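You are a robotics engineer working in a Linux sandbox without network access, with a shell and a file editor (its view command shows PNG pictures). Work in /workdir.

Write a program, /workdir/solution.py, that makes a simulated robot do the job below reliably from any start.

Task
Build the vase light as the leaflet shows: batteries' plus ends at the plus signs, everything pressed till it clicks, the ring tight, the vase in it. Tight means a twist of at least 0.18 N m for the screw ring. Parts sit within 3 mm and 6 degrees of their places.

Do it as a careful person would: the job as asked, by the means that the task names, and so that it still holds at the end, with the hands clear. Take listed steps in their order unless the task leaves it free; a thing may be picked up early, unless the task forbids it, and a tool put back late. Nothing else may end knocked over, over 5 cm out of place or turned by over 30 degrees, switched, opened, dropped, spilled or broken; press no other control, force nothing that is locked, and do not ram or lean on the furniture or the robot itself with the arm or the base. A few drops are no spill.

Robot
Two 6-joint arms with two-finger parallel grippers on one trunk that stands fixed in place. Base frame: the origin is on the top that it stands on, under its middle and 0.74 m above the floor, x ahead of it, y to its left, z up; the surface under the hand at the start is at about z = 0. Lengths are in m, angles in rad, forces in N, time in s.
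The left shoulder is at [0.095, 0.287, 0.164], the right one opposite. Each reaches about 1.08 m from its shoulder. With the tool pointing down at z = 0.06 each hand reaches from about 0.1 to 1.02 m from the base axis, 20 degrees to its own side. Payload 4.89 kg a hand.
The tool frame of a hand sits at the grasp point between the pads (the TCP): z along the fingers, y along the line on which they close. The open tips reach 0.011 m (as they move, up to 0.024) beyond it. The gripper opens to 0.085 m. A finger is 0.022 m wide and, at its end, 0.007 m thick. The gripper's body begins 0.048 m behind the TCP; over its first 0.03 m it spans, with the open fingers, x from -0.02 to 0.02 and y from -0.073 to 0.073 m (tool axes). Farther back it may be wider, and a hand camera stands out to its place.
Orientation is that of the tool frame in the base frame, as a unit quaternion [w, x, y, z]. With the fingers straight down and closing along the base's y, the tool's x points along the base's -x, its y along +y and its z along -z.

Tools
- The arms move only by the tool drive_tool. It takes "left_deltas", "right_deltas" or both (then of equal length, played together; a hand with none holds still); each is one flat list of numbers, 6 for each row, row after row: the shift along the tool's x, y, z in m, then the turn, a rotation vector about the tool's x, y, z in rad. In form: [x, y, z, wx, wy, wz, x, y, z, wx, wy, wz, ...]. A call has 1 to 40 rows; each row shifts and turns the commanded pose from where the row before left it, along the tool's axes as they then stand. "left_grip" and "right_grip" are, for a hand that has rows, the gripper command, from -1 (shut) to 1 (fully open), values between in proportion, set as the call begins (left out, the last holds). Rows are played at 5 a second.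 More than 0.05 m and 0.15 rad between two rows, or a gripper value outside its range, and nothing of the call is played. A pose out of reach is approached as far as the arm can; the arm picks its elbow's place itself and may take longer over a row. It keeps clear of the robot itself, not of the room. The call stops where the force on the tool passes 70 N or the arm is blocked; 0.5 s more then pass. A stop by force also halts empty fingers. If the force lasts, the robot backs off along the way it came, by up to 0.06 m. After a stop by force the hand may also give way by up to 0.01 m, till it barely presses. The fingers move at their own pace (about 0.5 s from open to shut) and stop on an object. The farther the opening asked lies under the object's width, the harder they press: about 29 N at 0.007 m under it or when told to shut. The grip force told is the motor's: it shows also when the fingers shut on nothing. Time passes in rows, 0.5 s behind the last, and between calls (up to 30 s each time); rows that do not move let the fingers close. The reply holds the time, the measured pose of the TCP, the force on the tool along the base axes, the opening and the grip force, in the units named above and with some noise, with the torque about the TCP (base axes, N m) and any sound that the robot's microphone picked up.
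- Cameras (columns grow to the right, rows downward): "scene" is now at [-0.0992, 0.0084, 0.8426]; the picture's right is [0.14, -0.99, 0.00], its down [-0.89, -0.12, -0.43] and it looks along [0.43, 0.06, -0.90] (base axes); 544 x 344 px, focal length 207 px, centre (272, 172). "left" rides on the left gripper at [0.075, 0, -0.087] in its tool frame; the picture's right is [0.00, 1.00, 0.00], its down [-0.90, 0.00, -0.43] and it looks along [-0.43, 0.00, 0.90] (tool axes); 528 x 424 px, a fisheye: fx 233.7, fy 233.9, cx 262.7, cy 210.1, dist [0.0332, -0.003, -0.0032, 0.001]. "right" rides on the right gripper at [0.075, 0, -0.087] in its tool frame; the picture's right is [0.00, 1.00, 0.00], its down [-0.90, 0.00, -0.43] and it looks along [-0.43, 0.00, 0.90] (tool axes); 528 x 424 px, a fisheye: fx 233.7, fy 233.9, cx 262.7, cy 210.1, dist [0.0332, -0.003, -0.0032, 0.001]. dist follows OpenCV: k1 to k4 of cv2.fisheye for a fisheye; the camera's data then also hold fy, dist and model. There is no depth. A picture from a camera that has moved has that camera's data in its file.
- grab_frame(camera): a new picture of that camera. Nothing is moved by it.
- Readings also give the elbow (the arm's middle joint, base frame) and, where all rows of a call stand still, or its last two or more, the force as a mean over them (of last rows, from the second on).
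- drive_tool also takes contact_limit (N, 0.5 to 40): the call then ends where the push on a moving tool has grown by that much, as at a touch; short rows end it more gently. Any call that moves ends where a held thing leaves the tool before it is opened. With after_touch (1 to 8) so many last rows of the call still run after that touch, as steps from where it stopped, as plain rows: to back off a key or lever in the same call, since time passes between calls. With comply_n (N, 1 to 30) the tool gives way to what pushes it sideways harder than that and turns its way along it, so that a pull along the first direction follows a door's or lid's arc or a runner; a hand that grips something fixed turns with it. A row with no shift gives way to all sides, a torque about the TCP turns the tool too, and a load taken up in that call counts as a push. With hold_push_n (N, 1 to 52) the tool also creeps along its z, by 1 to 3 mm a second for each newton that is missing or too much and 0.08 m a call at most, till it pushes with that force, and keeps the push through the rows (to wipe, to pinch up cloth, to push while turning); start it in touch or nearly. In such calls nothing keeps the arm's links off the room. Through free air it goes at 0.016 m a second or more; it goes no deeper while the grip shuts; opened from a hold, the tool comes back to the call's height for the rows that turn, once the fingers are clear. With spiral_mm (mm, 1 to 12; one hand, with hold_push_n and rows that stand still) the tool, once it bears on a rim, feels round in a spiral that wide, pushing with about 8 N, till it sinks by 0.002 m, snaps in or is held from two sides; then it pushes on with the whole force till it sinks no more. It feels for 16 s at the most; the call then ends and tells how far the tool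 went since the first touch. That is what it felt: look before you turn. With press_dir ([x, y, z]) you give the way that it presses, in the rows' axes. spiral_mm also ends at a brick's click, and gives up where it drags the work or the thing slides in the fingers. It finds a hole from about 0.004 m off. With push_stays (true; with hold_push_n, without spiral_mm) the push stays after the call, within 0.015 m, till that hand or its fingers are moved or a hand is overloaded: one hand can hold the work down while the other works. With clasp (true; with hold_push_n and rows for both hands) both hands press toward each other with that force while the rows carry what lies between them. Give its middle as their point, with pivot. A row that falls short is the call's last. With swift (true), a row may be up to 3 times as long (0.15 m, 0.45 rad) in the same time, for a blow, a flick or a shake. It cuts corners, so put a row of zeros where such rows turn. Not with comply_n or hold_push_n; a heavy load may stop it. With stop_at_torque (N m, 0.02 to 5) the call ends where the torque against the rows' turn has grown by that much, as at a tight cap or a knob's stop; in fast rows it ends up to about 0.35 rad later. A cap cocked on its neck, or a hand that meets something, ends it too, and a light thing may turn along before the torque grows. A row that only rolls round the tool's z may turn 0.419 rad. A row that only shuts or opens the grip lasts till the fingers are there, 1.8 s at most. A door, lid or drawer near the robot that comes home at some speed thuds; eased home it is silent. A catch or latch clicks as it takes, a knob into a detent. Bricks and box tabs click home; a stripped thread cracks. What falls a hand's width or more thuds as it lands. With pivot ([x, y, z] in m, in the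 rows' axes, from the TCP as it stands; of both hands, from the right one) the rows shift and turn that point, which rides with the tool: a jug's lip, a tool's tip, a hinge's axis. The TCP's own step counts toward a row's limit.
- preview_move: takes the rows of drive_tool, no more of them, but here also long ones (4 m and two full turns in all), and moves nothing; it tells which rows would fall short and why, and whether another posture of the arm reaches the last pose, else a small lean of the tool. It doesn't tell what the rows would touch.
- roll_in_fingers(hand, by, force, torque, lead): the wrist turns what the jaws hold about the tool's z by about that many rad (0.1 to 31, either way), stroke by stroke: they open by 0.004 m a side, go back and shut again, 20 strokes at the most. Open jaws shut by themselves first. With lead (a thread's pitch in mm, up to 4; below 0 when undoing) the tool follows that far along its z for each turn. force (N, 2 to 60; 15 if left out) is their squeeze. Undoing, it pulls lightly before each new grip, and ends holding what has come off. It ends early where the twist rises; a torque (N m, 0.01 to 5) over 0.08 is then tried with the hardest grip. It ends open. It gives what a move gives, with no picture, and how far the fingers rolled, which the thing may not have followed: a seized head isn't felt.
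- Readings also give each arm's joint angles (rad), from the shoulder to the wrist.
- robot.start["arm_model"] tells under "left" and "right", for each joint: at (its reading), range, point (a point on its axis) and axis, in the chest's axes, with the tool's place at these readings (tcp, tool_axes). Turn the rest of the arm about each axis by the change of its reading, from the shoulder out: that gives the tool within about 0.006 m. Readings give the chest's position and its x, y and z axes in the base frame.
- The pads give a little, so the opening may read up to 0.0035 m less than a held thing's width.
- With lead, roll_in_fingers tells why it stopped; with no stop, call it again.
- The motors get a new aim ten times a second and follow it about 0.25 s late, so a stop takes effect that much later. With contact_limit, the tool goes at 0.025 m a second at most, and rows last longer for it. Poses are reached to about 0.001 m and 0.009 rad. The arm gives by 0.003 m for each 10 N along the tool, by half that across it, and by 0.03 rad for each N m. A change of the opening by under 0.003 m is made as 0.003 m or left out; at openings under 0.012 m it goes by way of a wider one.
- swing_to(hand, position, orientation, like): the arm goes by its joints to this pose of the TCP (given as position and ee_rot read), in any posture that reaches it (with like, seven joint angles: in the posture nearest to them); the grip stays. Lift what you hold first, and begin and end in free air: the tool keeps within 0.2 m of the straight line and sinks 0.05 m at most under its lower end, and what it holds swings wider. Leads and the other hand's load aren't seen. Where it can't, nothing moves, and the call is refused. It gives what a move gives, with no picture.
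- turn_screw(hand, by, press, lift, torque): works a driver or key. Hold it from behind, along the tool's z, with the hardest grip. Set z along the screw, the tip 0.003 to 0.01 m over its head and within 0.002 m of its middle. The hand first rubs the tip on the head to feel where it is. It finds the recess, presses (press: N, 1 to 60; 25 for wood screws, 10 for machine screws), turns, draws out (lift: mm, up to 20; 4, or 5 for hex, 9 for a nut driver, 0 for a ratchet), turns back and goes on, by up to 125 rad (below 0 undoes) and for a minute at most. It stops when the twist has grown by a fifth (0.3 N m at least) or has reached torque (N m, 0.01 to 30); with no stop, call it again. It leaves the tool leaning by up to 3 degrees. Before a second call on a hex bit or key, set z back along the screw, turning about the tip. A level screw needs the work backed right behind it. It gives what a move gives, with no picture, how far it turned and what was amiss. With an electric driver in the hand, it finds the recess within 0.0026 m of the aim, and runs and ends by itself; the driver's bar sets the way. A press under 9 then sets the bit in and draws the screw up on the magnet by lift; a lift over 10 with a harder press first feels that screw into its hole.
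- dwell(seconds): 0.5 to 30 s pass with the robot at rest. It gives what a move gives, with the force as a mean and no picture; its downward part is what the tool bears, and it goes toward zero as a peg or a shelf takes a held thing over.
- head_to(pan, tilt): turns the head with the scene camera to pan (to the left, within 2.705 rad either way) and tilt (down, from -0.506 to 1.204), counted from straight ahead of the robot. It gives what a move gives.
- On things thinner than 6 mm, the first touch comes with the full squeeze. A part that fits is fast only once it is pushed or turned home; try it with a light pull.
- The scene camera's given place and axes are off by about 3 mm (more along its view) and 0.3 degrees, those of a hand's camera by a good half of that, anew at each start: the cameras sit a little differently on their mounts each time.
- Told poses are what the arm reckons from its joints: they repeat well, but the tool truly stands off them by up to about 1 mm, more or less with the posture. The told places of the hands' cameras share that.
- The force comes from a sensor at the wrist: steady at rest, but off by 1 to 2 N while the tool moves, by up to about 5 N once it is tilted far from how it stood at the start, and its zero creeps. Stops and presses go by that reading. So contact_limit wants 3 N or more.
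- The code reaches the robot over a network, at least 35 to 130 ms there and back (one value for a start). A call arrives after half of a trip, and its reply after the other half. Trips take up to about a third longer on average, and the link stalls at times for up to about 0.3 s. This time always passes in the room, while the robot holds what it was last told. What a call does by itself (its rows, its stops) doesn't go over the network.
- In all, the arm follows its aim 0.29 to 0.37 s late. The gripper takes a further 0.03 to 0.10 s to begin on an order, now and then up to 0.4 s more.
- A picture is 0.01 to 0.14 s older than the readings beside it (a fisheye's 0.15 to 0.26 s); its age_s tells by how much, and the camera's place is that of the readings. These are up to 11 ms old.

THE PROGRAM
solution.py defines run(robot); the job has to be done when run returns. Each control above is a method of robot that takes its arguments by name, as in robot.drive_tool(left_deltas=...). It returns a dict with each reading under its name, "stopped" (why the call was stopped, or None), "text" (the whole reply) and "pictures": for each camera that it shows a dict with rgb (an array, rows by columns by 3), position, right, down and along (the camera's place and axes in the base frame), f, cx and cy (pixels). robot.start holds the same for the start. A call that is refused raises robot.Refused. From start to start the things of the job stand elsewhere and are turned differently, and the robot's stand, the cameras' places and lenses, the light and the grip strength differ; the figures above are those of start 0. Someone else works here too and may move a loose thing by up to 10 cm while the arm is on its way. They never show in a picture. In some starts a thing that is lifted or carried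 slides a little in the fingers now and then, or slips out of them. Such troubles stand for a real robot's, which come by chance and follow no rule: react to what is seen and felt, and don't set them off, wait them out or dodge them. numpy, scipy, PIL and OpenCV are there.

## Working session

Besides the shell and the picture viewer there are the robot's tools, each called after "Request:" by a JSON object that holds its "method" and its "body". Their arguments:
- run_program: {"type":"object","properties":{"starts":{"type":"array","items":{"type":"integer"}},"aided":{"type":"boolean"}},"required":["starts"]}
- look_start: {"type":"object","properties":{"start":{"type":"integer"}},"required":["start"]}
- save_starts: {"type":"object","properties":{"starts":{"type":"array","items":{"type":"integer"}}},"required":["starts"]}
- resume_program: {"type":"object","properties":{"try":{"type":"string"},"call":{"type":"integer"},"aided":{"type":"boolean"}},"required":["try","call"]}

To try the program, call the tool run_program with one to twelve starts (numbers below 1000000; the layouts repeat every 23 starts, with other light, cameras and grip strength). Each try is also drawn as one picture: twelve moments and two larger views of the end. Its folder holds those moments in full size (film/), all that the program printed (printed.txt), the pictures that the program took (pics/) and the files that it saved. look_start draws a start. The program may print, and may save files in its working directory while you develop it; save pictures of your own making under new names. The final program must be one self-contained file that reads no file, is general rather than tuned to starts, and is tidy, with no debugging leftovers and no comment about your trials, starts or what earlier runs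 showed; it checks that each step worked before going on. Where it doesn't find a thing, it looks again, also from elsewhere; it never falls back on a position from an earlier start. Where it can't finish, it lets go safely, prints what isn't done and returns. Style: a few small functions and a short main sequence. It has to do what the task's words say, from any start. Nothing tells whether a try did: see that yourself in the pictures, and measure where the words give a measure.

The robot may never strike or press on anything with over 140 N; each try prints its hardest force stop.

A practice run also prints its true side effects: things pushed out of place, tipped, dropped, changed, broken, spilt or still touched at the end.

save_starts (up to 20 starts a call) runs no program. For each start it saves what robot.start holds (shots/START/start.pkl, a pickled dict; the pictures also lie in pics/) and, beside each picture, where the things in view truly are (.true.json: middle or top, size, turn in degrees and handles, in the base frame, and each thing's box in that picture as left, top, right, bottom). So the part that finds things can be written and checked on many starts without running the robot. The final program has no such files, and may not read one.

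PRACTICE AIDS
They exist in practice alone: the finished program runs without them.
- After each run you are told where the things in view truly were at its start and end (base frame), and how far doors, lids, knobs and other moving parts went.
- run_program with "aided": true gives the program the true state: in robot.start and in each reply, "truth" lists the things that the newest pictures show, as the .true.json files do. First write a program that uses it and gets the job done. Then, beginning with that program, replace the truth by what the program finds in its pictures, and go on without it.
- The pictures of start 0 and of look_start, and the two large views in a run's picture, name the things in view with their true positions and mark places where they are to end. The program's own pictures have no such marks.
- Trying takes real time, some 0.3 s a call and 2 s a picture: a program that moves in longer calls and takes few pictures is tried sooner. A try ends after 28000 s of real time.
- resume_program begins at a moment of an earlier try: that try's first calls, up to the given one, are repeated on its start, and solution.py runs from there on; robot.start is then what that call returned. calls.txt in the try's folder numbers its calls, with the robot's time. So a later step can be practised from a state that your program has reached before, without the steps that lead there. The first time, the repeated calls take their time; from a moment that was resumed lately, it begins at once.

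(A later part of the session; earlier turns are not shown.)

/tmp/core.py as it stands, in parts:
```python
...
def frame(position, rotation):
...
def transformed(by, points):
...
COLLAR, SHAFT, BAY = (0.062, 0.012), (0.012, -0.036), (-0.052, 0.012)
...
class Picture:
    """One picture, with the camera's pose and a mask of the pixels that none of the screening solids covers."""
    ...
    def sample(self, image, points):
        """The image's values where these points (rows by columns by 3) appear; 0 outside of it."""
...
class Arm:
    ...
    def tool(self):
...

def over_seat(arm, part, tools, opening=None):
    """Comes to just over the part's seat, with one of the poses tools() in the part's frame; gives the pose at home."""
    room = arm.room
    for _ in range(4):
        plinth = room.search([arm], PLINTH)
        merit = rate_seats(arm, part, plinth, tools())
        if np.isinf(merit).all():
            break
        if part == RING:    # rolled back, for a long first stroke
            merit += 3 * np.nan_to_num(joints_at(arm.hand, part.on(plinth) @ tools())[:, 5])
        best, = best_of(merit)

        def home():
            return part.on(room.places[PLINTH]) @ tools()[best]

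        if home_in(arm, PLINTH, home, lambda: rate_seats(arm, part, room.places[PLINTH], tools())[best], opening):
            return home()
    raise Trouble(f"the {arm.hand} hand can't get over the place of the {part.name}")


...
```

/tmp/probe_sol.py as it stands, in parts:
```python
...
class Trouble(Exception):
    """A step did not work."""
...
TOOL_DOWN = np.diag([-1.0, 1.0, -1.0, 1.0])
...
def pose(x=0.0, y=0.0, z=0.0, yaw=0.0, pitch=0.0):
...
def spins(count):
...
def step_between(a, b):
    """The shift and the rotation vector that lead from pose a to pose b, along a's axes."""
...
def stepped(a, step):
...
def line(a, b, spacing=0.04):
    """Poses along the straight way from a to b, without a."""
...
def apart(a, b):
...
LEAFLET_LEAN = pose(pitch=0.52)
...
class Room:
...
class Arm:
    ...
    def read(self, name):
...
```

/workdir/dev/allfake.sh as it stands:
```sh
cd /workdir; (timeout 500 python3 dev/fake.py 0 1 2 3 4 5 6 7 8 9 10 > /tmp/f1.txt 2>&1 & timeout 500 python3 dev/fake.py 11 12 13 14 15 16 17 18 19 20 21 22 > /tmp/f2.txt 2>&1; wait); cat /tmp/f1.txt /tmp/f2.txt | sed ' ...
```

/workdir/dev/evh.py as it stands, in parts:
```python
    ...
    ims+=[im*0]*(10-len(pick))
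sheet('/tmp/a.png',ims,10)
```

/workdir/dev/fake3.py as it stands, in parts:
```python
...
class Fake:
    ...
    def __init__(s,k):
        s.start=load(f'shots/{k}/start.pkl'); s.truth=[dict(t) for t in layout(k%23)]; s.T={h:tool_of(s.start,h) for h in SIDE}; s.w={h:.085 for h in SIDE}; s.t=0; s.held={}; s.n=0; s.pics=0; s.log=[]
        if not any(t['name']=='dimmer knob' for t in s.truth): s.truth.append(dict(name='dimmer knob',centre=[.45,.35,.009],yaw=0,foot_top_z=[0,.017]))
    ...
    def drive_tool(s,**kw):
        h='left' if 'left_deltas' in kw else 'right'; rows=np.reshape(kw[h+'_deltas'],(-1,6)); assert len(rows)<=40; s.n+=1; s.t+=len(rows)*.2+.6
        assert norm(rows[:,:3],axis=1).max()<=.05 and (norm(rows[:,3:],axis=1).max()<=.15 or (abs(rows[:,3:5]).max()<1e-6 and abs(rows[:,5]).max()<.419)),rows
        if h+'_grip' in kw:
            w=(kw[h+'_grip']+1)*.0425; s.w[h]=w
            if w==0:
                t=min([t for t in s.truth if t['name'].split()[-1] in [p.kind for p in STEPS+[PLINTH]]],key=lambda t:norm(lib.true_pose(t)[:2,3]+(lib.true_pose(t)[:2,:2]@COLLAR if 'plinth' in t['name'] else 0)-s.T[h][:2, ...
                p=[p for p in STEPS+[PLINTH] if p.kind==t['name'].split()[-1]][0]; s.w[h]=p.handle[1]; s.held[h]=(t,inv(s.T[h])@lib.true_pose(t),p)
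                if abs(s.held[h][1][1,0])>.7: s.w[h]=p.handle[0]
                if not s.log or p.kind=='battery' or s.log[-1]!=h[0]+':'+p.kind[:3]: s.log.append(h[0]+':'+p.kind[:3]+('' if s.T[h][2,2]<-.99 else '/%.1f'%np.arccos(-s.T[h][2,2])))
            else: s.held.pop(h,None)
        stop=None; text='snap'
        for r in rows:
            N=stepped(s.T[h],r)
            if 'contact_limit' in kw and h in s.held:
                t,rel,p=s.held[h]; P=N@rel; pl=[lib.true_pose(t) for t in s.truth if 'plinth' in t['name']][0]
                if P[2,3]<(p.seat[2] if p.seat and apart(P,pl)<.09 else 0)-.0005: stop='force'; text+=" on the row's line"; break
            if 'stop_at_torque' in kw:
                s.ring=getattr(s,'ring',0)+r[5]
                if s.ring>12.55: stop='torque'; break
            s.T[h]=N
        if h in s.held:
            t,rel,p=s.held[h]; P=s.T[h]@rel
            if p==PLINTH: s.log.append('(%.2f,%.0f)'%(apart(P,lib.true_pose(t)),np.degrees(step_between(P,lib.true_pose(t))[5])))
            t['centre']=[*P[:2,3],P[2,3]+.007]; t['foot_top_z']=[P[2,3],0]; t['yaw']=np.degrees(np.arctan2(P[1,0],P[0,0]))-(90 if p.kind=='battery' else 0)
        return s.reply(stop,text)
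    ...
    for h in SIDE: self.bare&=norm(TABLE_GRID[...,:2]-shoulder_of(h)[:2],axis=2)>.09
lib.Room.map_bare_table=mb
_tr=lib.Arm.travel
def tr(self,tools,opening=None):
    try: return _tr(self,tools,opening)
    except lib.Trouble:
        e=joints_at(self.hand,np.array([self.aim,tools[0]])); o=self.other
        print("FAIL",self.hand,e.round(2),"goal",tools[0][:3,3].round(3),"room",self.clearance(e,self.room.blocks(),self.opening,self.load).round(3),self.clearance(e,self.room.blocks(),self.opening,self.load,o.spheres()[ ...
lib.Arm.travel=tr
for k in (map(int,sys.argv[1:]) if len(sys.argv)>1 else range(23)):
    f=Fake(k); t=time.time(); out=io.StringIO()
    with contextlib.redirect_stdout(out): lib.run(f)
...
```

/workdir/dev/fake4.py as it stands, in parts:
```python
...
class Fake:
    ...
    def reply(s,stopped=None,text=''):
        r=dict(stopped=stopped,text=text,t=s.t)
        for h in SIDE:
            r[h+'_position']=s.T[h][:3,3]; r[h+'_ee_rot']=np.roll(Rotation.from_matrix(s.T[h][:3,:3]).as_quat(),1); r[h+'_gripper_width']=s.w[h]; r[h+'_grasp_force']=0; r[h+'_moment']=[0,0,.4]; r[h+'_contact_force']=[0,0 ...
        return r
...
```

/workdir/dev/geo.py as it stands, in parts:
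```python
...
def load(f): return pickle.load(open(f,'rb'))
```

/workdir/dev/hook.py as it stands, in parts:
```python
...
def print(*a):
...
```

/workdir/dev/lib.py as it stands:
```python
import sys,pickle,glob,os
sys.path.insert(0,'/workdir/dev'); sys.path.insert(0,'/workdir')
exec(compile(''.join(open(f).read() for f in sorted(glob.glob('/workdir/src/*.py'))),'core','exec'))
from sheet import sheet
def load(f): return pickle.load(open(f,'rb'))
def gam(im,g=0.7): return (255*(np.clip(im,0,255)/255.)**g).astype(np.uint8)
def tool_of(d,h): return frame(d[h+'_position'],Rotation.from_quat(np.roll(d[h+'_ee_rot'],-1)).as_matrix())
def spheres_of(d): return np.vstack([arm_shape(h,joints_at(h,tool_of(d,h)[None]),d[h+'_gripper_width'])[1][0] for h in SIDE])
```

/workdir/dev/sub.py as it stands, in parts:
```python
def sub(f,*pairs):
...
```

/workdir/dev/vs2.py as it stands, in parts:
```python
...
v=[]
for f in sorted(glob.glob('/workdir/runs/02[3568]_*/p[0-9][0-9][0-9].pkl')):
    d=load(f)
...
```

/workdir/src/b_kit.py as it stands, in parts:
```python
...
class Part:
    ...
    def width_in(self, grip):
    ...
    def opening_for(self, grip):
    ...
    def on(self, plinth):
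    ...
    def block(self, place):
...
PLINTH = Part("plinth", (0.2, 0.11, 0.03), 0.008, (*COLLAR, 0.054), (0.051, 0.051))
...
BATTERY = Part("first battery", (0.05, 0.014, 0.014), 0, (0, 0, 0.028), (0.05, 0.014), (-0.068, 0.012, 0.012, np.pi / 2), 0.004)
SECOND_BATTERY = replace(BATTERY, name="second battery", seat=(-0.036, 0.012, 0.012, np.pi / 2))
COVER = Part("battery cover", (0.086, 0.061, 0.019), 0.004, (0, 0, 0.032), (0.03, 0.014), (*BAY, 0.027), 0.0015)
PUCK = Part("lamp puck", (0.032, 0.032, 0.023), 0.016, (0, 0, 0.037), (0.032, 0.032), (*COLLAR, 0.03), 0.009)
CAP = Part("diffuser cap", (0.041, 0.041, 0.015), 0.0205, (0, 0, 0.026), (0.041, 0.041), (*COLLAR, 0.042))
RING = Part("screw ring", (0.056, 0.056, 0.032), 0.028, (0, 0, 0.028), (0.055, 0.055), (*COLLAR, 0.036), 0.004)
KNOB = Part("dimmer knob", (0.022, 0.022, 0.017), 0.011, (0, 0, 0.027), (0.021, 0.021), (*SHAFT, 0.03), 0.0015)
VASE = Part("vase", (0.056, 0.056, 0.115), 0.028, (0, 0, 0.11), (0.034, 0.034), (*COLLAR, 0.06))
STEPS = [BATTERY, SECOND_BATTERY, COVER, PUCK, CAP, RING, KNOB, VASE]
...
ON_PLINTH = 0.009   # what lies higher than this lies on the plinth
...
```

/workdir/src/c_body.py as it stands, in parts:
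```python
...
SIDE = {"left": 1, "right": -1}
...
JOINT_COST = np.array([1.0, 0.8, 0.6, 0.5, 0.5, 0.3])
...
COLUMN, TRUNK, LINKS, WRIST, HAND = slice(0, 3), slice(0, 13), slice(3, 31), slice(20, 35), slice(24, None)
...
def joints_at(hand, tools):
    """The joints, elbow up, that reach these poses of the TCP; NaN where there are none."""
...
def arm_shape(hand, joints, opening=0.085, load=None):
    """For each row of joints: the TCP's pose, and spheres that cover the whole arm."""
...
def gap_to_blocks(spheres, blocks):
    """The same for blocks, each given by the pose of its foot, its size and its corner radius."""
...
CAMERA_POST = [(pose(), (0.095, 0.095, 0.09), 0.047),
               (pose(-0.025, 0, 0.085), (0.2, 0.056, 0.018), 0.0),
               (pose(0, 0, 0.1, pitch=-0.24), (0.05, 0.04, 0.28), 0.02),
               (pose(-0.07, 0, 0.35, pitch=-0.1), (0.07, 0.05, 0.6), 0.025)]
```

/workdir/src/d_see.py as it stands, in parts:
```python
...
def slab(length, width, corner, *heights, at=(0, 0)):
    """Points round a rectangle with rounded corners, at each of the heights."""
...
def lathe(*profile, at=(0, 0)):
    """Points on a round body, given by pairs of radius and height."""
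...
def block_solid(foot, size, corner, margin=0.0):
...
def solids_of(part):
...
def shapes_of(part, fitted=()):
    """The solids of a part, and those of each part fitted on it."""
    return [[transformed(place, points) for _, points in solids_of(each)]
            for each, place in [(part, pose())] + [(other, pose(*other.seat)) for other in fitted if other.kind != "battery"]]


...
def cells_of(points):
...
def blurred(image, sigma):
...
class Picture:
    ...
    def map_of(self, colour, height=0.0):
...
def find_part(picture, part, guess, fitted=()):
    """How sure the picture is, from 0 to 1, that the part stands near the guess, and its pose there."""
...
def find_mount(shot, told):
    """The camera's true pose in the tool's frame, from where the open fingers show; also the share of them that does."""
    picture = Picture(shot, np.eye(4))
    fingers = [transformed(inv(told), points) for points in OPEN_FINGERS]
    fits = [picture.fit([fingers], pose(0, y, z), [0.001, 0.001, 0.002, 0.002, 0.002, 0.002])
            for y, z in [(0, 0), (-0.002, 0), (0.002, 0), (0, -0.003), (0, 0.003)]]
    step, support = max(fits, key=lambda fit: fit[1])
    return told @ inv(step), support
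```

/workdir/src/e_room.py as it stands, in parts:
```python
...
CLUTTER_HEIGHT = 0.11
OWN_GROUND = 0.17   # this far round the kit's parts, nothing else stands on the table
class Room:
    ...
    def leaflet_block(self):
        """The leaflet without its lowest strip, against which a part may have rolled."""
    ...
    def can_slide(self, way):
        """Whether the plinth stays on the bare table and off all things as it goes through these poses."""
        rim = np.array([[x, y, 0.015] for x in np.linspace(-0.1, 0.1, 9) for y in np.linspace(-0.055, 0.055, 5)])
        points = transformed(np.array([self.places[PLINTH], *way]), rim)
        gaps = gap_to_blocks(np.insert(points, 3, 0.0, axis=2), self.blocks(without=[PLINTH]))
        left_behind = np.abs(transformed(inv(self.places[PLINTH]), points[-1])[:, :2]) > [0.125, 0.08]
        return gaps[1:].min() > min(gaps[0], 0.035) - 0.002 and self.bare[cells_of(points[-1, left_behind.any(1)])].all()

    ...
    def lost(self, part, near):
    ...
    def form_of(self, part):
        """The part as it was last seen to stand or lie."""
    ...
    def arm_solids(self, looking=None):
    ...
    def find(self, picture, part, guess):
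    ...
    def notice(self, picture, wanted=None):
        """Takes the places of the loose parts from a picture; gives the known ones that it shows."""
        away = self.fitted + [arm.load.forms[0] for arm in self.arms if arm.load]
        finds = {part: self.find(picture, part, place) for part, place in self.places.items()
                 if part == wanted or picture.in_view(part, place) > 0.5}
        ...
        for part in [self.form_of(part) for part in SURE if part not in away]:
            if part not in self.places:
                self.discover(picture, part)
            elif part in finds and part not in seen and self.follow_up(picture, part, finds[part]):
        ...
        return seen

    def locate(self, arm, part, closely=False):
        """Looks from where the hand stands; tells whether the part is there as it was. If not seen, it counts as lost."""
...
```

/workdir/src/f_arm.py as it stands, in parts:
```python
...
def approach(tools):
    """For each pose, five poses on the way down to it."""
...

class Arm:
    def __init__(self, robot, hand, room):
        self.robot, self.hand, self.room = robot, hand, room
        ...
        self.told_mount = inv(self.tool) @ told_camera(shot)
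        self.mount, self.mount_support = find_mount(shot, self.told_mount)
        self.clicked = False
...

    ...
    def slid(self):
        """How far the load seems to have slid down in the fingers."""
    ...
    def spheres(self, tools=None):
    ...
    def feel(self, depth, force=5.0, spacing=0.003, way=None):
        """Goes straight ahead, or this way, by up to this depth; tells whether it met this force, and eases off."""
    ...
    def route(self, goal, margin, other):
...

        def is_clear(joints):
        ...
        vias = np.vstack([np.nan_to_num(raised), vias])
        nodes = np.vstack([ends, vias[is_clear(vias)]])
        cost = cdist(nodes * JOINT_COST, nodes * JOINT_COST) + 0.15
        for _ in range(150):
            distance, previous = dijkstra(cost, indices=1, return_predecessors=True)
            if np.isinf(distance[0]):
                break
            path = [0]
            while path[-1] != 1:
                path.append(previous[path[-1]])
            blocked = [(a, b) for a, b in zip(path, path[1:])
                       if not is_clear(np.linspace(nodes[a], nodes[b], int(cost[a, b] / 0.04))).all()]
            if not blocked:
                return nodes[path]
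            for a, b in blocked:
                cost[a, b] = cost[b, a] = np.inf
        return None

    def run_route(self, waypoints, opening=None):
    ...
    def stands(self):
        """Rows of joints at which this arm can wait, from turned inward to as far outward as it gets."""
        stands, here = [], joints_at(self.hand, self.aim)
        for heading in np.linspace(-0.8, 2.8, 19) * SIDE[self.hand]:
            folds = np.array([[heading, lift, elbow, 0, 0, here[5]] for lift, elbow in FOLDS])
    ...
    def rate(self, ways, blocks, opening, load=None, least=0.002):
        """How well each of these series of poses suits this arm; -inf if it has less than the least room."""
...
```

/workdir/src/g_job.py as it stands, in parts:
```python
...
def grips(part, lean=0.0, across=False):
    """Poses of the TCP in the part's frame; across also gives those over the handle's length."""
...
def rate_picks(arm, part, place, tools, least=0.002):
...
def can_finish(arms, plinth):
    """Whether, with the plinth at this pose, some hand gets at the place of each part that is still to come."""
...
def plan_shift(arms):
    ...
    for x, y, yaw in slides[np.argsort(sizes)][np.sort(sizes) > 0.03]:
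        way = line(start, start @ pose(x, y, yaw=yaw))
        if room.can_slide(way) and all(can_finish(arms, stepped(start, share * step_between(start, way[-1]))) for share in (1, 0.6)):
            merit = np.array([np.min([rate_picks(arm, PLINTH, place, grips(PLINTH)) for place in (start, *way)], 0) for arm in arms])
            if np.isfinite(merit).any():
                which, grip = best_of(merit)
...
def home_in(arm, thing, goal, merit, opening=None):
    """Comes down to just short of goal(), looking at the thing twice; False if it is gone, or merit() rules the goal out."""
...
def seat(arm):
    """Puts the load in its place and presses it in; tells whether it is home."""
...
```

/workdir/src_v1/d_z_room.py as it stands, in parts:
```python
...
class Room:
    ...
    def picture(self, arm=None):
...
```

```bash
cd /workdir; export OMP_NUM_THREADS=1 OPENBLAS_NUM_THREADS=1; python3 - <<'E'
s=open('dev/fake.py').read()
s=s.replace("            s.T[h]=N\n","            s.T[h]=N; s.path.append((h,joints_at(h,N)))\n").replace("s.pics=0;","s.pics=0; s.path=[];")
s=s.replace("lib.Room.map_bare_table=mb","""lib.Room.map_bare_table=mb
_i=lib.Room.__init__
def init(self,robot): _i(self,robot); robot.room=self
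lib.Room.__init__=init
def gaps(f):
    T=f.room.table; out=[]
    B={'leaf':[(T@pose(-.181-.0965,-1.775)@LEAFLET_LEAN@pose(.05,0,0),(.1,.43,.31),0)],'base':[(T@pose(-.47,-1.595),(.132,.132,.121),0)],'posts':[(T@pose(-.5,-1.225),(.02,.17,.1),0)],'panes':[(T@pose(-.435,-1.81),(.13,.22,.1),0)]}
    for k,b in B.items():
        out.append('%s %.3f'%(k,min(gap_to_blocks(arm_shape(h,np.array([j for g,j in f.path if g==h]))[1][:,3:],b).min() for h in SIDE)))
    return out""")
s=s.replace("*f.log,","*gaps(f),")
open('dev/fake3.py','w').write(s)
E
(python3 dev/fake3.py 0 1 2 3 4 5 6 7 8 9 10 > /tmp/f1.txt 2>&1 & python3 dev/fake3.py 22 21 20 19 18 17 16 15 14 13 12 11 > /tmp/f2.txt 2>&1; wait); cat /tmp/f1.txt /tmp/f2.txt | sed 's/calls.*pics [0-9]*//' | cut -c1-160
```

```text
0 cpu 2 t 287  leaf 0.198 base 0.166 posts 0.020 panes 0.253 []
1 cpu 3 t 306  leaf 0.486 base 0.303 posts 0.107 panes 0.477 []
2 cpu 10 t 333  leaf 0.208 base 0.221 posts 0.043 panes 0.269 []
3 cpu 2 t 298  leaf 0.192 base 0.150 posts 0.107 panes 0.310 []
4 cpu 4 t 311  leaf 0.457 base 0.445 posts 0.154 panes 0.605 []
5 cpu 7 t 377  leaf 0.515 base 0.270 posts 0.092 panes 0.427 []
6 cpu 32 t 438  leaf 0.232 base 0.194 posts 0.116 panes 0.350 []
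7 cpu 21 t 425  leaf 0.170 base 0.119 posts 0.095 panes 0.278 []
8 cpu 7 t 304  leaf 0.250 base 0.159 posts 0.075 panes 0.275 []
9 cpu 13 t 367  leaf 0.146 base 0.110 posts 0.095 panes 0.261 []
10 cpu 17 t 380  leaf 0.158 base 0.126 posts 0.105 panes 0.278 []
22 cpu 5 t 301  leaf 0.318 base 0.208 posts 0.078 panes 0.333 []
21 cpu 20 t 378  leaf 0.296 base 0.163 posts 0.076 panes 0.292 []
20 cpu 6 t 345  leaf 0.180 base 0.127 posts 0.092 panes 0.288 []
19 cpu 6 t 311  leaf 0.538 base 0.499 posts 0.119 panes 0.665 []
18 cpu 27 t 420  leaf 0.158 base 0.111 posts 0.088 panes 0.267 []
17 cpu 27 t 321  leaf 0.174 base 0.122 posts 0.092 panes 0.282 []
16 cpu 8 t 305  leaf 0.145 base 0.109 posts 0.089 panes 0.260 []
15 cpu 2 t 298  leaf 0.165 base 0.114 posts 0.095 panes 0.272 []
14 cpu 9 t 287  leaf 0.178 base 0.134 posts 0.101 panes 0.292 []
13 cpu 2 t 271  leaf 0.163 base 0.109 posts 0.085 panes 0.267 []
12 cpu 4 t 373  leaf 0.558 base 0.430 posts 0.082 panes 0.605 []
11 cpu 16 t 353  leaf 0.217 base 0.095 posts 0.103 panes 0.234 []
```

```bash
cd /workdir; export OMP_NUM_THREADS=1; cat src/*.py > /tmp/core.py; cat > /tmp/t5.py <<'E'
import sys,glob,pickle; sys.path.insert(0,'/tmp')
from core import *
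tiles={}
g=np.stack(np.meshgrid(np.arange(-0.042,0.042,0.0004),np.arange(0.042,-0.042,-0.0004),[0.024]),-1)[:,:,0]+[*BAY,0]
for r in sorted(glob.glob('runs/02[3-9]_start*')+glob.glob('runs/038*')):
    L=int(r.split('start')[1])%23
    if L in tiles: continue
    for f in sorted(glob.glob(r+'/p[0-9][0-9][0-9].pkl')):
        d=pickle.load(open(f,'rb'))
        if d['camera']=='scene' or 'plinth' not in d['places'] or len(d['fitted'])!=2: continue
        a=d['arms'][d['camera']]
        if a['load'] and 'cover' in a['load'] and 'over_seat' in d['who'] or (a['load'] and 'cover' in a['load']):
            p=d['pose']; h=d['camera']; tool=frame(p[h+'_position'],Rotation.from_quat(np.roll(p[h+'_ee_rot'],-1)).as_matrix())
            P=Picture(d['pic'],tool@a['mount']); im=P.sample(np.float32(d['pic']['rgb']),transformed(d['places']['plinth'],g.reshape(-1,3)).reshape(g.shape))
            im=np.uint8(np.clip(im*1.5,0,255)); cv2.putText(im,str(L),(3,14),0,0.5,(255,255,0),1); tiles[L]=im; break
T=[tiles[k] for k in sorted(tiles)]; T+=[T[0]*0]*(-len(T)%6)
cv2.imwrite('/tmp/a.png',np.vstack([np.hstack(T[i:i+6]) for i in range(0,len(T),6)])[:,:,::-1]); print(sorted(tiles))
E
python3 /tmp/t5.py; python3 -m pyflakes /tmp/core.py 2>&1 | head; awk 'length>130' /tmp/core.py | wc -l; awk 'length>120' /tmp/core.py | wc -l
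```

```text
[0, 1, 2, 4, 5, 6, 7, 8, 9, 10, 11, 12, 13, 14, 15, 16, 17, 18, 19, 20, 21, 22]
python3.13: No module named pyflakes
11
45
```

View /tmp/a.png

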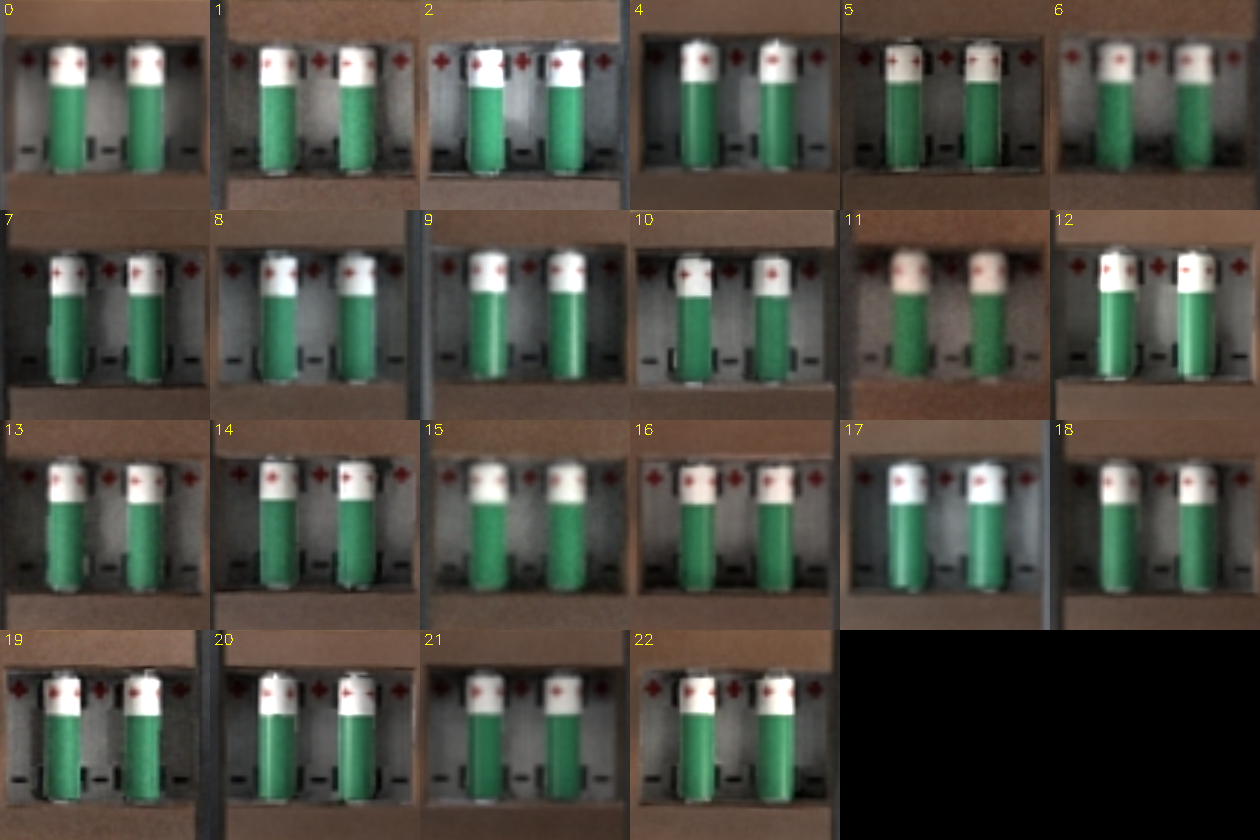

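```bash
cd /workdir; cp -r src src_v4; python3 - <<'E'
import ast,re,collections
s=open('/tmp/core.py').read(); t=ast.parse(s)
words=collections.Counter(re.findall(r'[A-Za-z_]\w*',re.sub(r'""".*?"""','',s,flags=re.S)))
names=set()
for n in ast.walk(t):
    if isinstance(n,(ast.FunctionDef,ast.ClassDef)): names.add(n.name)
    if isinstance(n,ast.Name) and isinstance(n.ctx,ast.Store): names.add(n.id)
    if isinstance(n,ast.Attribute) and isinstance(n.ctx,ast.Store): names.add(n.attr)
    if isinstance(n,ast.alias): names.add(n.asname or n.name)
print('once',[n for n in names if words[n]<2])
for f in ast.walk(t):
    if isinstance(f,ast.FunctionDef):
        loads={n.id for n in ast.walk(f) if isinstance(n,ast.Name) and isinstance(n.ctx,ast.Load)}
        st={n.id for n in ast.walk(f) if isinstance(n,ast.Name) and isinstance(n.ctx,ast.Store)}|{a.arg for a in f.args.args}
        u=st-loads-{'_','self'}
        if u: print(f.name,u)
        if f.end_lineno-f.lineno>24: print('long',f.name,f.end_lineno-f.lineno)
E
grep -n '.\{121,\}' src/*.py | grep -v DEBUG
```

```text
once ['run']
long run_down 27
long route 36
src/b_kit.py:60:BATTERY = Part("first battery", (0.05, 0.014, 0.014), 0, (0, 0, 0.028), (0.05, 0.014), (-0.068, 0.012, 0.012, np.pi / 2), 0.004)
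src/c_body.py:57:    axes = (Rotation.from_euler("z", joints[:, 0]) * Rotation.from_euler("YXZ", joints[:, 3:])).as_matrix() @ TOOL_DOWN[:3, :3]
src/d_see.py:42:VASE_BODY = lathe((0.0222, 0.016), (0.0262, 0.028), (0.0282, 0.04), (0.0277, 0.048), (0.0245, 0.06), (0.0186, 0.075), (0.012, 0.099))
src/d_see.py:74:    return [slab(0.044, 0.2, 0, -0.06, -0.047)] + [slab(0.025, 0.15, 0, -0.05, 0.024, at=(0, side * (opening / 2 + 0.0745)))
src/d_see.py:86:            for each, place in [(part, pose())] + [(other, pose(*other.seat)) for other in fitted if other.kind != "battery"]]
src/d_see.py:96:    inside = np.array([-(np.insert(spots, 2, 1, axis=1) @ ConvexHull(points[:, :2]).equations.T).max(1) for _, points in solids])
src/d_see.py:106:TABLE_GRID = np.stack(np.meshgrid(np.arange(-0.5, 1.1, CELL), np.arange(-1.0, 1.3, CELL), [0.0], indexing="ij"), -1)[:, :, 0]
src/d_see.py:118:    return frame(shot["position"], Rotation.from_matrix(np.array([shot[k] for k in ("right", "down", "along")]).T).as_matrix())
src/d_see.py:140:        return np.stack([shot["cx"] + shot["f"] * x * scale, shot["cy"] + shot.get("fy", shot["f"]) * y * scale], -1) - 0.5
src/d_see.py:181:            small = cv2.resize(np.dstack([colour, self.open]) * wood[..., None], None, fx=0.125, fy=0.125, interpolation=cv2.INTER_AREA)
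src/d_see.py:191:        """How well the picture agrees with the marks at each of these poses, from 0 to 1; what is hidden counts half."""
src/d_see.py:210:        inner, outer = (self.sample(image, transformed(place @ steps, ring)).mean(1) for ring in (rim - outward, rim + outward))
src/d_see.py:226:        at_foot = ring[:, 2] < points[:, 2].min() + 0.1 * np.ptp(points[:, 2]) - 1e-4   # where its shadow blurs the edge
src/d_see.py:239:        """Steps the pose, each way by about give, till the outlines lie on edges; also gives the share that then does."""
src/d_see.py:263:    grid = sorted(product(shifts, shifts, np.unique(np.linspace(-turn, turn, 7))), key=lambda step: norm(np.multiply(step, [1, 1, 0.05])))
src/d_see.py:294:    """Like find_part, from close above, for a part that may lie any way up; also gives its form. In doubt the guess holds."""
src/d_see.py:295:    finds = [(*find_part(picture, form, guess @ turn), form) for form in part.forms for turn in spins(1 if form.is_round else 12)]
src/d_see.py:304:    ground = blurred(picture.map_of("walnut" if height > ON_PLINTH else "wood", height), 0.6 * part.size[0] / CELL) > 0.2
src/d_see.py:358:    """The camera's true pose in the tool's frame, from where the open fingers show; also the share of them that does."""
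src/e_room.py:6:SURE = {PLINTH: 0.55, VASE: 0.42, RING: 0.5, COVER: 0.6, BATTERY: 0.55, SECOND_BATTERY: 0.55, PUCK: 0.6, CAP: 0.6, KNOB: 0.58}
src/e_room.py:31:        walls = [(self.table @ pose(0.52, 0, -1), (1.0, 6.0, 3.0), 0.0), (self.table @ pose(0, 0.8, -1), (6.0, 1.0, 3.0), 0.0)]
src/e_room.py:35:        return CAMERA_POST + [self.leaflet_block()] + walls + self.snags + [part.block(place) for part, place in places.items()]
src/e_room.py:39:        inside = np.max([OWN_GROUND - norm(spheres[..., :2] - place[:2, 3], axis=-1) for place in self.first_seen.values()]
src/e_room.py:59:        return gaps[1:].min() > min(gaps[0], 0.035) - 0.002 and self.bare[cells_of(points[-1, left_behind.any(1)])].all()
src/e_room.py:89:        on_it = [block_solid(*other.block(place), margin=0.004) for other, place in self.places.items() if place[2, 3] > ON_PLINTH]
src/e_room.py:157:        """Looks from where the hand stands; tells whether the part is there as it was. If not seen, it counts as lost."""
src/e_room.py:216:            raise Trouble("it has fallen over" if self.form_of(part).tipped else f"the {part.name} is nowhere to be seen")
src/f_arm.py:52:        """A picture of the hand's camera, from which it also learns how the camera sits or how far the load has slid."""
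src/f_arm.py:55:            self.mount, self.mount_support = max(find_mount(shot, self.told_mount), (self.mount, self.mount_support), key=lambda find: find[1])
src/f_arm.py:56:        screens = self.room.arm_solids(self) + [block_solid(*block) for block in CAMERA_POST + [self.room.leaflet_block()]]
src/f_arm.py:79:                self.aim = stepped(leg[0], np.r_[way * (step_between(leg[0], self.tool)[:3] @ way) / (way @ way), 0, 0, 0])
src/f_arm.py:142:        return all(self.feel((goal - self.aim)[:3, 3] @ way, way=way) and (goal - self.tool)[:3, 3] @ way > 0.002 for _ in range(2))
src/f_arm.py:209:            free = self.clearance(folds, self.room.blocks(), self.opening, self.load, self.other.spheres()[0, COLUMN]) > 0.012
src/f_arm.py:222:            merit = np.minimum(away, wanted + 0.08) - 0.02 * norm((stands - joints_at(self.hand, self.aim)) * JOINT_COST, axis=1)
src/g_job.py:22:    beside = [other.block(other.on(plinth)) for other in STEPS[STEPS.index(COVER):STEPS.index(part)] if other.seat[:2] != part.seat[:2]]
src/g_job.py:24:    merit = arm.rate(approach(part.on(plinth) @ tools), arm.room.blocks(without=gone) + beside, part.width_in(tools[0]) + 0.012)
src/g_job.py:25:    return np.min([np.roll(merit, k) for k in range(6)], 0) if part == RING and len(tools) > 1 else merit  # room to turn it
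src/g_job.py:53:        tools = np.concatenate([grips(part, a * lean, across=True) @ pose(b * aside) for a, b in product((-1, 1), repeat=2)])
src/g_job.py:80:        if room.can_slide(way) and all(can_finish(arms, stepped(start, share * step_between(start, way[-1]))) for share in (1, 0.6)):
src/g_job.py:81:            merit = np.array([np.min([rate_picks(arm, PLINTH, place, grips(PLINTH)) for place in (start, *way)], 0) for arm in arms])
src/g_job.py:100:    """Comes down to just short of goal(), looking at the thing twice; False if it is gone, or merit() rules the goal out."""
src/g_job.py:105:        return arm.room.locate(arm, thing, closely) and norm(step_between(planned, goal()) * [1, 1, 1, 0.1, 0.1, 0.1]) < 0.025
src/g_job.py:120:    return home_in(arm, part, lambda: places[part] @ grip, lambda: rate_picks(arm, part, places[part], grip[None]), part.opening_for(grip))
src/g_job.py:188:    """Looks closely at a fallen part and turns it up by a quarter turn; where there is no room for that, lays it elsewhere."""
src/g_job.py:316:    if part.clicks and not arm.clicked and not (room.locate(arm, PLINTH) and apart(part.on(room.places[PLINTH]), home @ arm.held) < 0.004):
```

```bash
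cd /workdir/dev; python3 - <<'E'
from sub import sub
sub('b_kit.py',
('''BATTERY = Part("first battery", (0.05, 0.014, 0.014), 0, (0, 0, 0.028), (0.05, 0.014), (-0.068, 0.012, 0.012, np.pi / 2), 0.004)''',
'''BATTERY = Part("first battery", (0.05, 0.014, 0.014), 0, (0, 0, 0.028), (0.05, 0.014),
               (-0.068, 0.012, 0.012, np.pi / 2), 0.004)'''))
sub('c_body.py',
('''    axes = (Rotation.from_euler("z", joints[:, 0]) * Rotation.from_euler("YXZ", joints[:, 3:])).as_matrix() @ TOOL_DOWN[:3, :3]
''','''    turned = Rotation.from_euler("z", joints[:, 0]) * Rotation.from_euler("YXZ", joints[:, 3:])
    axes = turned.as_matrix() @ TOOL_DOWN[:3, :3]
'''))
sub('d_see.py',
('''VASE_BODY = lathe((0.0222, 0.016), (0.0262, 0.028), (0.0282, 0.04), (0.0277, 0.048), (0.0245, 0.06), (0.0186, 0.075), (0.012, 0.099))''',
'''VASE_BODY = lathe((0.0222, 0.016), (0.0262, 0.028), (0.0282, 0.04), (0.0277, 0.048), (0.0245, 0.06), (0.0186, 0.075),
                  (0.012, 0.099))'''),
('''    return [slab(0.044, 0.2, 0, -0.06, -0.047)] + [slab(0.025, 0.15, 0, -0.05, 0.024, at=(0, side * (opening / 2 + 0.0745)))
                                                   for side in (-1, 1)]''',
'''    fingers = [slab(0.025, 0.15, 0, -0.05, 0.024, at=(0, side * (opening / 2 + 0.0745))) for side in (-1, 1)]
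    return [slab(0.044, 0.2, 0, -0.06, -0.047), *fingers]'''),
('''    return [[transformed(place, points) for _, points in solids_of(each)]
            for each, place in [(part, pose())] + [(other, pose(*other.seat)) for other in fitted if other.kind != "battery"]]''',
'''    placed = [(part, pose())] + [(other, pose(*other.seat)) for other in fitted if other.kind != "battery"]
    return [[transformed(place, points) for _, points in solids_of(each)] for each, place in placed]'''),
('''    inside = np.array([-(np.insert(spots, 2, 1, axis=1) @ ConvexHull(points[:, :2]).equations.T).max(1) for _, points in solids])''',
'''    sides = [ConvexHull(points[:, :2]).equations.T for _, points in solids]
    inside = np.array([-(np.insert(spots, 2, 1, axis=1) @ lines).max(1) for lines in sides])'''),
('''TABLE_GRID = np.stack(np.meshgrid(np.arange(-0.5, 1.1, CELL), np.arange(-1.0, 1.3, CELL), [0.0], indexing="ij"), -1)[:, :, 0]''',
'''TABLE_GRID = np.insert(np.dstack(np.mgrid[-0.5:1.1:CELL, -1.0:1.3:CELL]), 2, 0.0, axis=2)'''),
('''    return frame(shot["position"], Rotation.from_matrix(np.array([shot[k] for k in ("right", "down", "along")]).T).as_matrix())''',
'''    axes = np.array([shot["right"], shot["down"], shot["along"]]).T
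    return frame(shot["position"], Rotation.from_matrix(axes).as_matrix())'''),
('''        return np.stack([shot["cx"] + shot["f"] * x * scale, shot["cy"] + shot.get("fy", shot["f"]) * y * scale], -1) - 0.5''',
'''        focal = [shot["f"], shot.get("fy", shot["f"])]
        return np.stack([x * scale, y * scale], -1) * focal + [shot["cx"] - 0.5, shot["cy"] - 0.5]'''),
('''            small = cv2.resize(np.dstack([colour, self.open]) * wood[..., None], None, fx=0.125, fy=0.125, interpolation=cv2.INTER_AREA)''',
'''            weighted = np.dstack([colour, self.open]) * wood[..., None]
            small = cv2.resize(weighted, None, fx=0.125, fy=0.125, interpolation=cv2.INTER_AREA)'''),
('''"""How well the picture agrees with the marks at each of these poses, from 0 to 1; what is hidden counts half."""''',
'''"""How well the picture agrees with the marks at each pose, from 0 to 1; what is hidden counts half."""'''),
('''        inner, outer = (self.sample(image, transformed(place @ steps, ring)).mean(1) for ring in (rim - outward, rim + outward))''',
'''        inner, outer = (self.sample(image, transformed(place @ steps, rim + way * outward)).mean(1) for way in (-1, 1))'''),
('''        at_foot = ring[:, 2] < points[:, 2].min() + 0.1 * np.ptp(points[:, 2]) - 1e-4   # where its shadow blurs the edge''',
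'''        at_foot = ring[:, 2] < points[:, 2].min() + 0.1 * np.ptp(points[:, 2]) - 1e-4   # shadows blur the edge there'''),
('''"""Steps the pose, each way by about give, till the outlines lie on edges; also gives the share that then does."""''',
'''"""Steps the pose, each way by about give, till the outlines lie on edges; also gives the share that does."""'''),
('''    grid = sorted(product(shifts, shifts, np.unique(np.linspace(-turn, turn, 7))), key=lambda step: norm(np.multiply(step, [1, 1, 0.05])))''',
'''    yaws = np.unique(np.linspace(-turn, turn, 7))
    grid = sorted(product(shifts, shifts, yaws), key=lambda step: norm(np.multiply(step, [1, 1, 0.05])))'''),
('''"""Like find_part, from close above, for a part that may lie any way up; also gives its form. In doubt the guess holds."""
    finds = [(*find_part(picture, form, guess @ turn), form) for form in part.forms for turn in spins(1 if form.is_round else 12)]''',
'''"""Like find_part, from close above, for a part that may lie any way up; also gives its form."""
    finds = [(*find_part(picture, form, guess @ turn), form)
             for form in part.forms for turn in spins(1 if form.is_round else 12)]'''),
('''    ground = blurred(picture.map_of("walnut" if height > ON_PLINTH else "wood", height), 0.6 * part.size[0] / CELL) > 0.2''',
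'''    lies_on = "walnut" if height > ON_PLINTH else "wood"
    ground = blurred(picture.map_of(lies_on, height), 0.6 * part.size[0] / CELL) > 0.2'''),
('''"""The camera's true pose in the tool's frame, from where the open fingers show; also the share of them that does."""''',
'''"""How sure the picture is of where the open fingers show, and from that the camera's pose in the tool's frame."""'''),
('''    return told @ inv(step), support''','''    return support, told @ inv(step)'''),
)
sub('e_room.py',
('''SURE = {PLINTH: 0.55, VASE: 0.42, RING: 0.5, COVER: 0.6, BATTERY: 0.55, SECOND_BATTERY: 0.55, PUCK: 0.6, CAP: 0.6, KNOB: 0.58}''',
'''SURE = {PLINTH: 0.55, VASE: 0.42, RING: 0.5, COVER: 0.6, BATTERY: 0.55, SECOND_BATTERY: 0.55,
        PUCK: 0.6, CAP: 0.6, KNOB: 0.58}'''),
('''        walls = [(self.table @ pose(0.52, 0, -1), (1.0, 6.0, 3.0), 0.0), (self.table @ pose(0, 0.8, -1), (6.0, 1.0, 3.0), 0.0)]''',
'''        walls = [(self.table @ pose(0.52, 0, -1), (1.0, 6.0, 3.0), 0.0),
                 (self.table @ pose(0, 0.8, -1), (6.0, 1.0, 3.0), 0.0)]'''),
('''        return CAMERA_POST + [self.leaflet_block()] + walls + self.snags + [part.block(place) for part, place in places.items()]''',
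'''        parts = [part.block(place) for part, place in places.items()]
        return CAMERA_POST + [self.leaflet_block()] + walls + self.snags + parts'''),
('''        inside = np.max([OWN_GROUND - norm(spheres[..., :2] - place[:2, 3], axis=-1) for place in self.first_seen.values()]
                        + [spheres[..., 2] - CLUTTER_HEIGHT], axis=0)
        return (inside - spheres[..., 3]).min(-1)''',
'''        within = [OWN_GROUND - norm(spheres[..., :2] - place[:2, 3], axis=-1) for place in self.first_seen.values()]
        return (np.max([spheres[..., 2] - CLUTTER_HEIGHT, *within], axis=0) - spheres[..., 3]).min(-1)'''),
('''        left_behind = np.abs(transformed(inv(self.places[PLINTH]), points[-1])[:, :2]) > [0.125, 0.08]
        return gaps[1:].min() > min(gaps[0], 0.035) - 0.002 and self.bare[cells_of(points[-1, left_behind.any(1)])].all()''',
'''        beyond = (np.abs(transformed(inv(self.places[PLINTH]), points[-1])[:, :2]) > [0.125, 0.08]).any(1)
        return gaps[1:].min() > min(gaps[0], 0.035) - 0.002 and self.bare[cells_of(points[-1, beyond])].all()'''),
('''        on_it = [block_solid(*other.block(place), margin=0.004) for other, place in self.places.items() if place[2, 3] > ON_PLINTH]''',
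'''        on_it = [block_solid(*other.block(place), margin=0.004)
                 for other, place in self.places.items() if place[2, 3] > ON_PLINTH]'''),
('''"""Looks from where the hand stands; tells whether the part is there as it was. If not seen, it counts as lost."""''',
'''"""Looks from where the hand stands; tells whether the part is there as it was. If not seen, it is lost."""'''),
('''        if part not in self.places:
            raise Trouble("it has fallen over" if self.form_of(part).tipped else f"the {part.name} is nowhere to be seen")''',
'''        if part not in self.places:
            raise Trouble(f"the {part.name} " + ("has fallen over" if self.form_of(part).tipped else "is not seen"))'''),
)
sub('f_arm.py',
('''        self.mount, self.mount_support = find_mount(shot, self.told_mount)''','''        self.mount_sure, self.mount = find_mount(shot, self.told_mount)'''),
('''"""A picture of the hand's camera, from which it also learns how the camera sits or how far the load has slid."""''',
'''"""A picture of the hand's camera, which also tells how the camera sits or how far the load has slid."""'''),
('''            self.mount, self.mount_support = max(find_mount(shot, self.told_mount), (self.mount, self.mount_support), key=lambda find: find[1])
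        screens = self.room.arm_solids(self) + [block_solid(*block) for block in CAMERA_POST + [self.room.leaflet_block()]]
''','''            finds = find_mount(shot, self.told_mount), (self.mount_sure, self.mount)
            self.mount_sure, self.mount = max(finds, key=sureness)
        screens = self.room.arm_solids(self)
        screens += [block_solid(*block) for block in CAMERA_POST + [self.room.leaflet_block()]]
'''),
('''                self.aim = stepped(leg[0], np.r_[way * (step_between(leg[0], self.tool)[:3] @ way) / (way @ way), 0, 0, 0])''',
'''                share = step_between(leg[0], self.tool)[:3] @ way / (way @ way)
                self.aim = leg[0] @ pose(*share * way)'''),
('''        return all(self.feel((goal - self.aim)[:3, 3] @ way, way=way) and (goal - self.tool)[:3, 3] @ way > 0.002 for _ in range(2))''',
'''        return all(self.feel((goal - self.aim)[:3, 3] @ way, way=way) and (goal - self.tool)[:3, 3] @ way > 0.002
                   for _ in range(2))'''),
('''        stands, here = [], joints_at(self.hand, self.aim)
''','''        stands, here, column = [], joints_at(self.hand, self.aim), self.other.spheres()[0, COLUMN]
'''),
('''self.opening, self.load, self.other.spheres()[0, COLUMN]) > 0.012''','''self.opening, self.load, column) > 0.012'''),
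('''            merit = np.minimum(away, wanted + 0.08) - 0.02 * norm((stands - joints_at(self.hand, self.aim)) * JOINT_COST, axis=1)
''','''            way = norm((stands - joints_at(self.hand, self.aim)) * JOINT_COST, axis=1)
            merit = np.minimum(away, wanted + 0.08) - 0.02 * way
'''),
('''        nodes = np.vstack([ends, vias[is_clear(vias)]])
        cost = cdist(nodes * JOINT_COST, nodes * JOINT_COST) + 0.15
        for _ in range(150):
            distance, previous = dijkstra(cost, indices=1, return_predecessors=True)
            if np.isinf(distance[0]):
                break
            path = [0]
            while path[-1] != 1:
                path.append(previous[path[-1]])
            blocked = [(a, b) for a, b in zip(path, path[1:])
                       if not is_clear(np.linspace(nodes[a], nodes[b], int(cost[a, b] / 0.04))).all()]
            if not blocked:
                return nodes[path]
            for a, b in blocked:
                cost[a, b] = cost[b, a] = np.inf
        return None
''','''        return shortest_path(np.vstack([ends, vias[is_clear(vias)]]), is_clear)
'''),
('''class Arm:
''','''def shortest_path(nodes, is_clear):
    """The shortest clear way from the first row of joints to the second, by way of the others; or None."""
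    cost = cdist(nodes * JOINT_COST, nodes * JOINT_COST) + 0.15
    for _ in range(150):
        distance, previous = dijkstra(cost, indices=1, return_predecessors=True)
        if np.isinf(distance[0]):
            break
        path = [0]
        while path[-1] != 1:
            path.append(previous[path[-1]])
        blocked = [(a, b) for a, b in zip(path, path[1:])
                   if not is_clear(np.linspace(nodes[a], nodes[b], int(cost[a, b] / 0.04))).all()]
        if not blocked:
            return nodes[path]
        for a, b in blocked:
            cost[a, b] = cost[b, a] = np.inf
    return None


class Arm:
'''),
)
sub('g_job.py',
('''    beside = [other.block(other.on(plinth)) for other in STEPS[STEPS.index(COVER):STEPS.index(part)] if other.seat[:2] != part.seat[:2]]
    gone = [PLINTH] + [form for other in STEPS[:STEPS.index(part) + 1] for form in other.forms]
    merit = arm.rate(approach(part.on(plinth) @ tools), arm.room.blocks(without=gone) + beside, part.width_in(tools[0]) + 0.012)
    return np.min([np.roll(merit, k) for k in range(6)], 0) if part == RING and len(tools) > 1 else merit  # room to turn it
''','''    """How well each grip suits the arm at the part's seat, once the parts that come before it are fitted."""
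    before = STEPS[:STEPS.index(part)]
    blocks = arm.room.blocks(without=[PLINTH] + [form for other in [*before, part] for form in other.forms])
    blocks += [other.block(other.on(plinth)) for other in before[STEPS.index(COVER):] if other.seat[:2] != part.seat[:2]]
    merit = arm.rate(approach(part.on(plinth) @ tools), blocks, part.width_in(tools[0]) + 0.012)
    if part == RING and len(tools) > 1:     # it needs room for a stroke
        return np.min([np.roll(merit, k) for k in range(6)], 0)
    return merit
'''),
('''        tools = np.concatenate([grips(part, a * lean, across=True) @ pose(b * aside) for a, b in product((-1, 1), repeat=2)])''',
'''        tools = np.concatenate([grips(part, a * lean, across=True) @ pose(b * aside) for a in (-1, 1) for b in (-1, 1)])'''),
('''        way = line(start, start @ pose(x, y, yaw=yaw))
        if room.can_slide(way) and all(can_finish(arms, stepped(start, share * step_between(start, way[-1]))) for share in (1, 0.6)):
            merit = np.array([np.min([rate_picks(arm, PLINTH, place, grips(PLINTH)) for place in (start, *way)], 0) for arm in arms])
''','''        way, nearly = line(start, start @ pose(x, y, yaw=yaw)), start @ pose(0.6 * x, 0.6 * y, yaw=0.6 * yaw)
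        if room.can_slide(way) and can_finish(arms, way[-1]) and can_finish(arms, nearly):
            merit = np.min([[rate_picks(arm, PLINTH, at, grips(PLINTH)) for arm in arms] for at in (start, *way)], 0)
'''),
('''"""Comes down to just short of goal(), looking at the thing twice; False if it is gone, or merit() rules the goal out."""''',
'''"""Comes down to just short of goal(), looking at the thing twice; False if it is gone or merit() rules it out."""'''),
('''        return arm.room.locate(arm, thing, closely) and norm(step_between(planned, goal()) * [1, 1, 1, 0.1, 0.1, 0.1]) < 0.025''',
'''        return (arm.room.locate(arm, thing, closely)
                and norm(step_between(planned, goal()) * [1, 1, 1, 0.1, 0.1, 0.1]) < 0.025)'''),
('''    return home_in(arm, part, lambda: places[part] @ grip, lambda: rate_picks(arm, part, places[part], grip[None]), part.opening_for(grip))''',
'''    return home_in(arm, part, goal=lambda: places[part] @ grip, opening=part.opening_for(grip),
                   merit=lambda: rate_picks(arm, part, places[part], grip[None]))'''),
('''"""Looks closely at a fallen part and turns it up by a quarter turn; where there is no room for that, lays it elsewhere."""''',
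'''"""Looks closely at a fallen part and turns it up by a quarter turn; if there is no room, lays it elsewhere."""'''),
('''    if part.clicks and not arm.clicked and not (room.locate(arm, PLINTH) and apart(part.on(room.places[PLINTH]), home @ arm.held) < 0.004):
        raise Trouble(f"the {part.name} is not over its place")
''','''    if part.clicks and not arm.clicked:
        if not room.locate(arm, PLINTH) or apart(part.on(room.places[PLINTH]), home @ arm.held) > 0.004:
            raise Trouble(f"the {part.name} is not over its place")
'''),
)
E
cd ..; grep -n '.\{121,\}' src/*.py | grep -v DEBUG; grep -n "mount_support\|find_mount" dev/*.py | cut -c1-140; python3 - <<'E'
import numpy as np
CELL=.005
a=np.stack(np.meshgrid(np.arange(-0.5, 1.1, CELL), np.arange(-1.0, 1.3, CELL), [0.0], indexing="ij"), -1)[:, :, 0]
b=np.insert(np.dstack(np.mgrid[-0.5:1.1:CELL, -1.0:1.3:CELL]), 2, 0.0, axis=2)
print(a.shape,b.shape,abs(a-b).max())
E
```

```text
src/g_job.py:25:    blocks += [other.block(other.on(plinth)) for other in before[STEPS.index(COVER):] if other.seat[:2] != part.seat[:2]]
dev/evs.py:15:    for h in SIDE: m,s=find_mount(d['pictures'][h],inv(tool_of(d,h))@told_camera(d['pictures'][h])); MS.append([*step_between(
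dev/own.py:10:    told=frame([.075,0,-.087],R.T@C[:3,:3]); return told,*find_mount(s,told)
dev/pv.py:10:        arm=Arm.__new__(Arm); arm.__dict__.update(a); arm.robot,arm.hand,arm.room,arm.reading=R(),h,room,d['pose']; arm.load=PA
(320, 460, 3) (320, 460, 3) 2.220446049250313e-15
```

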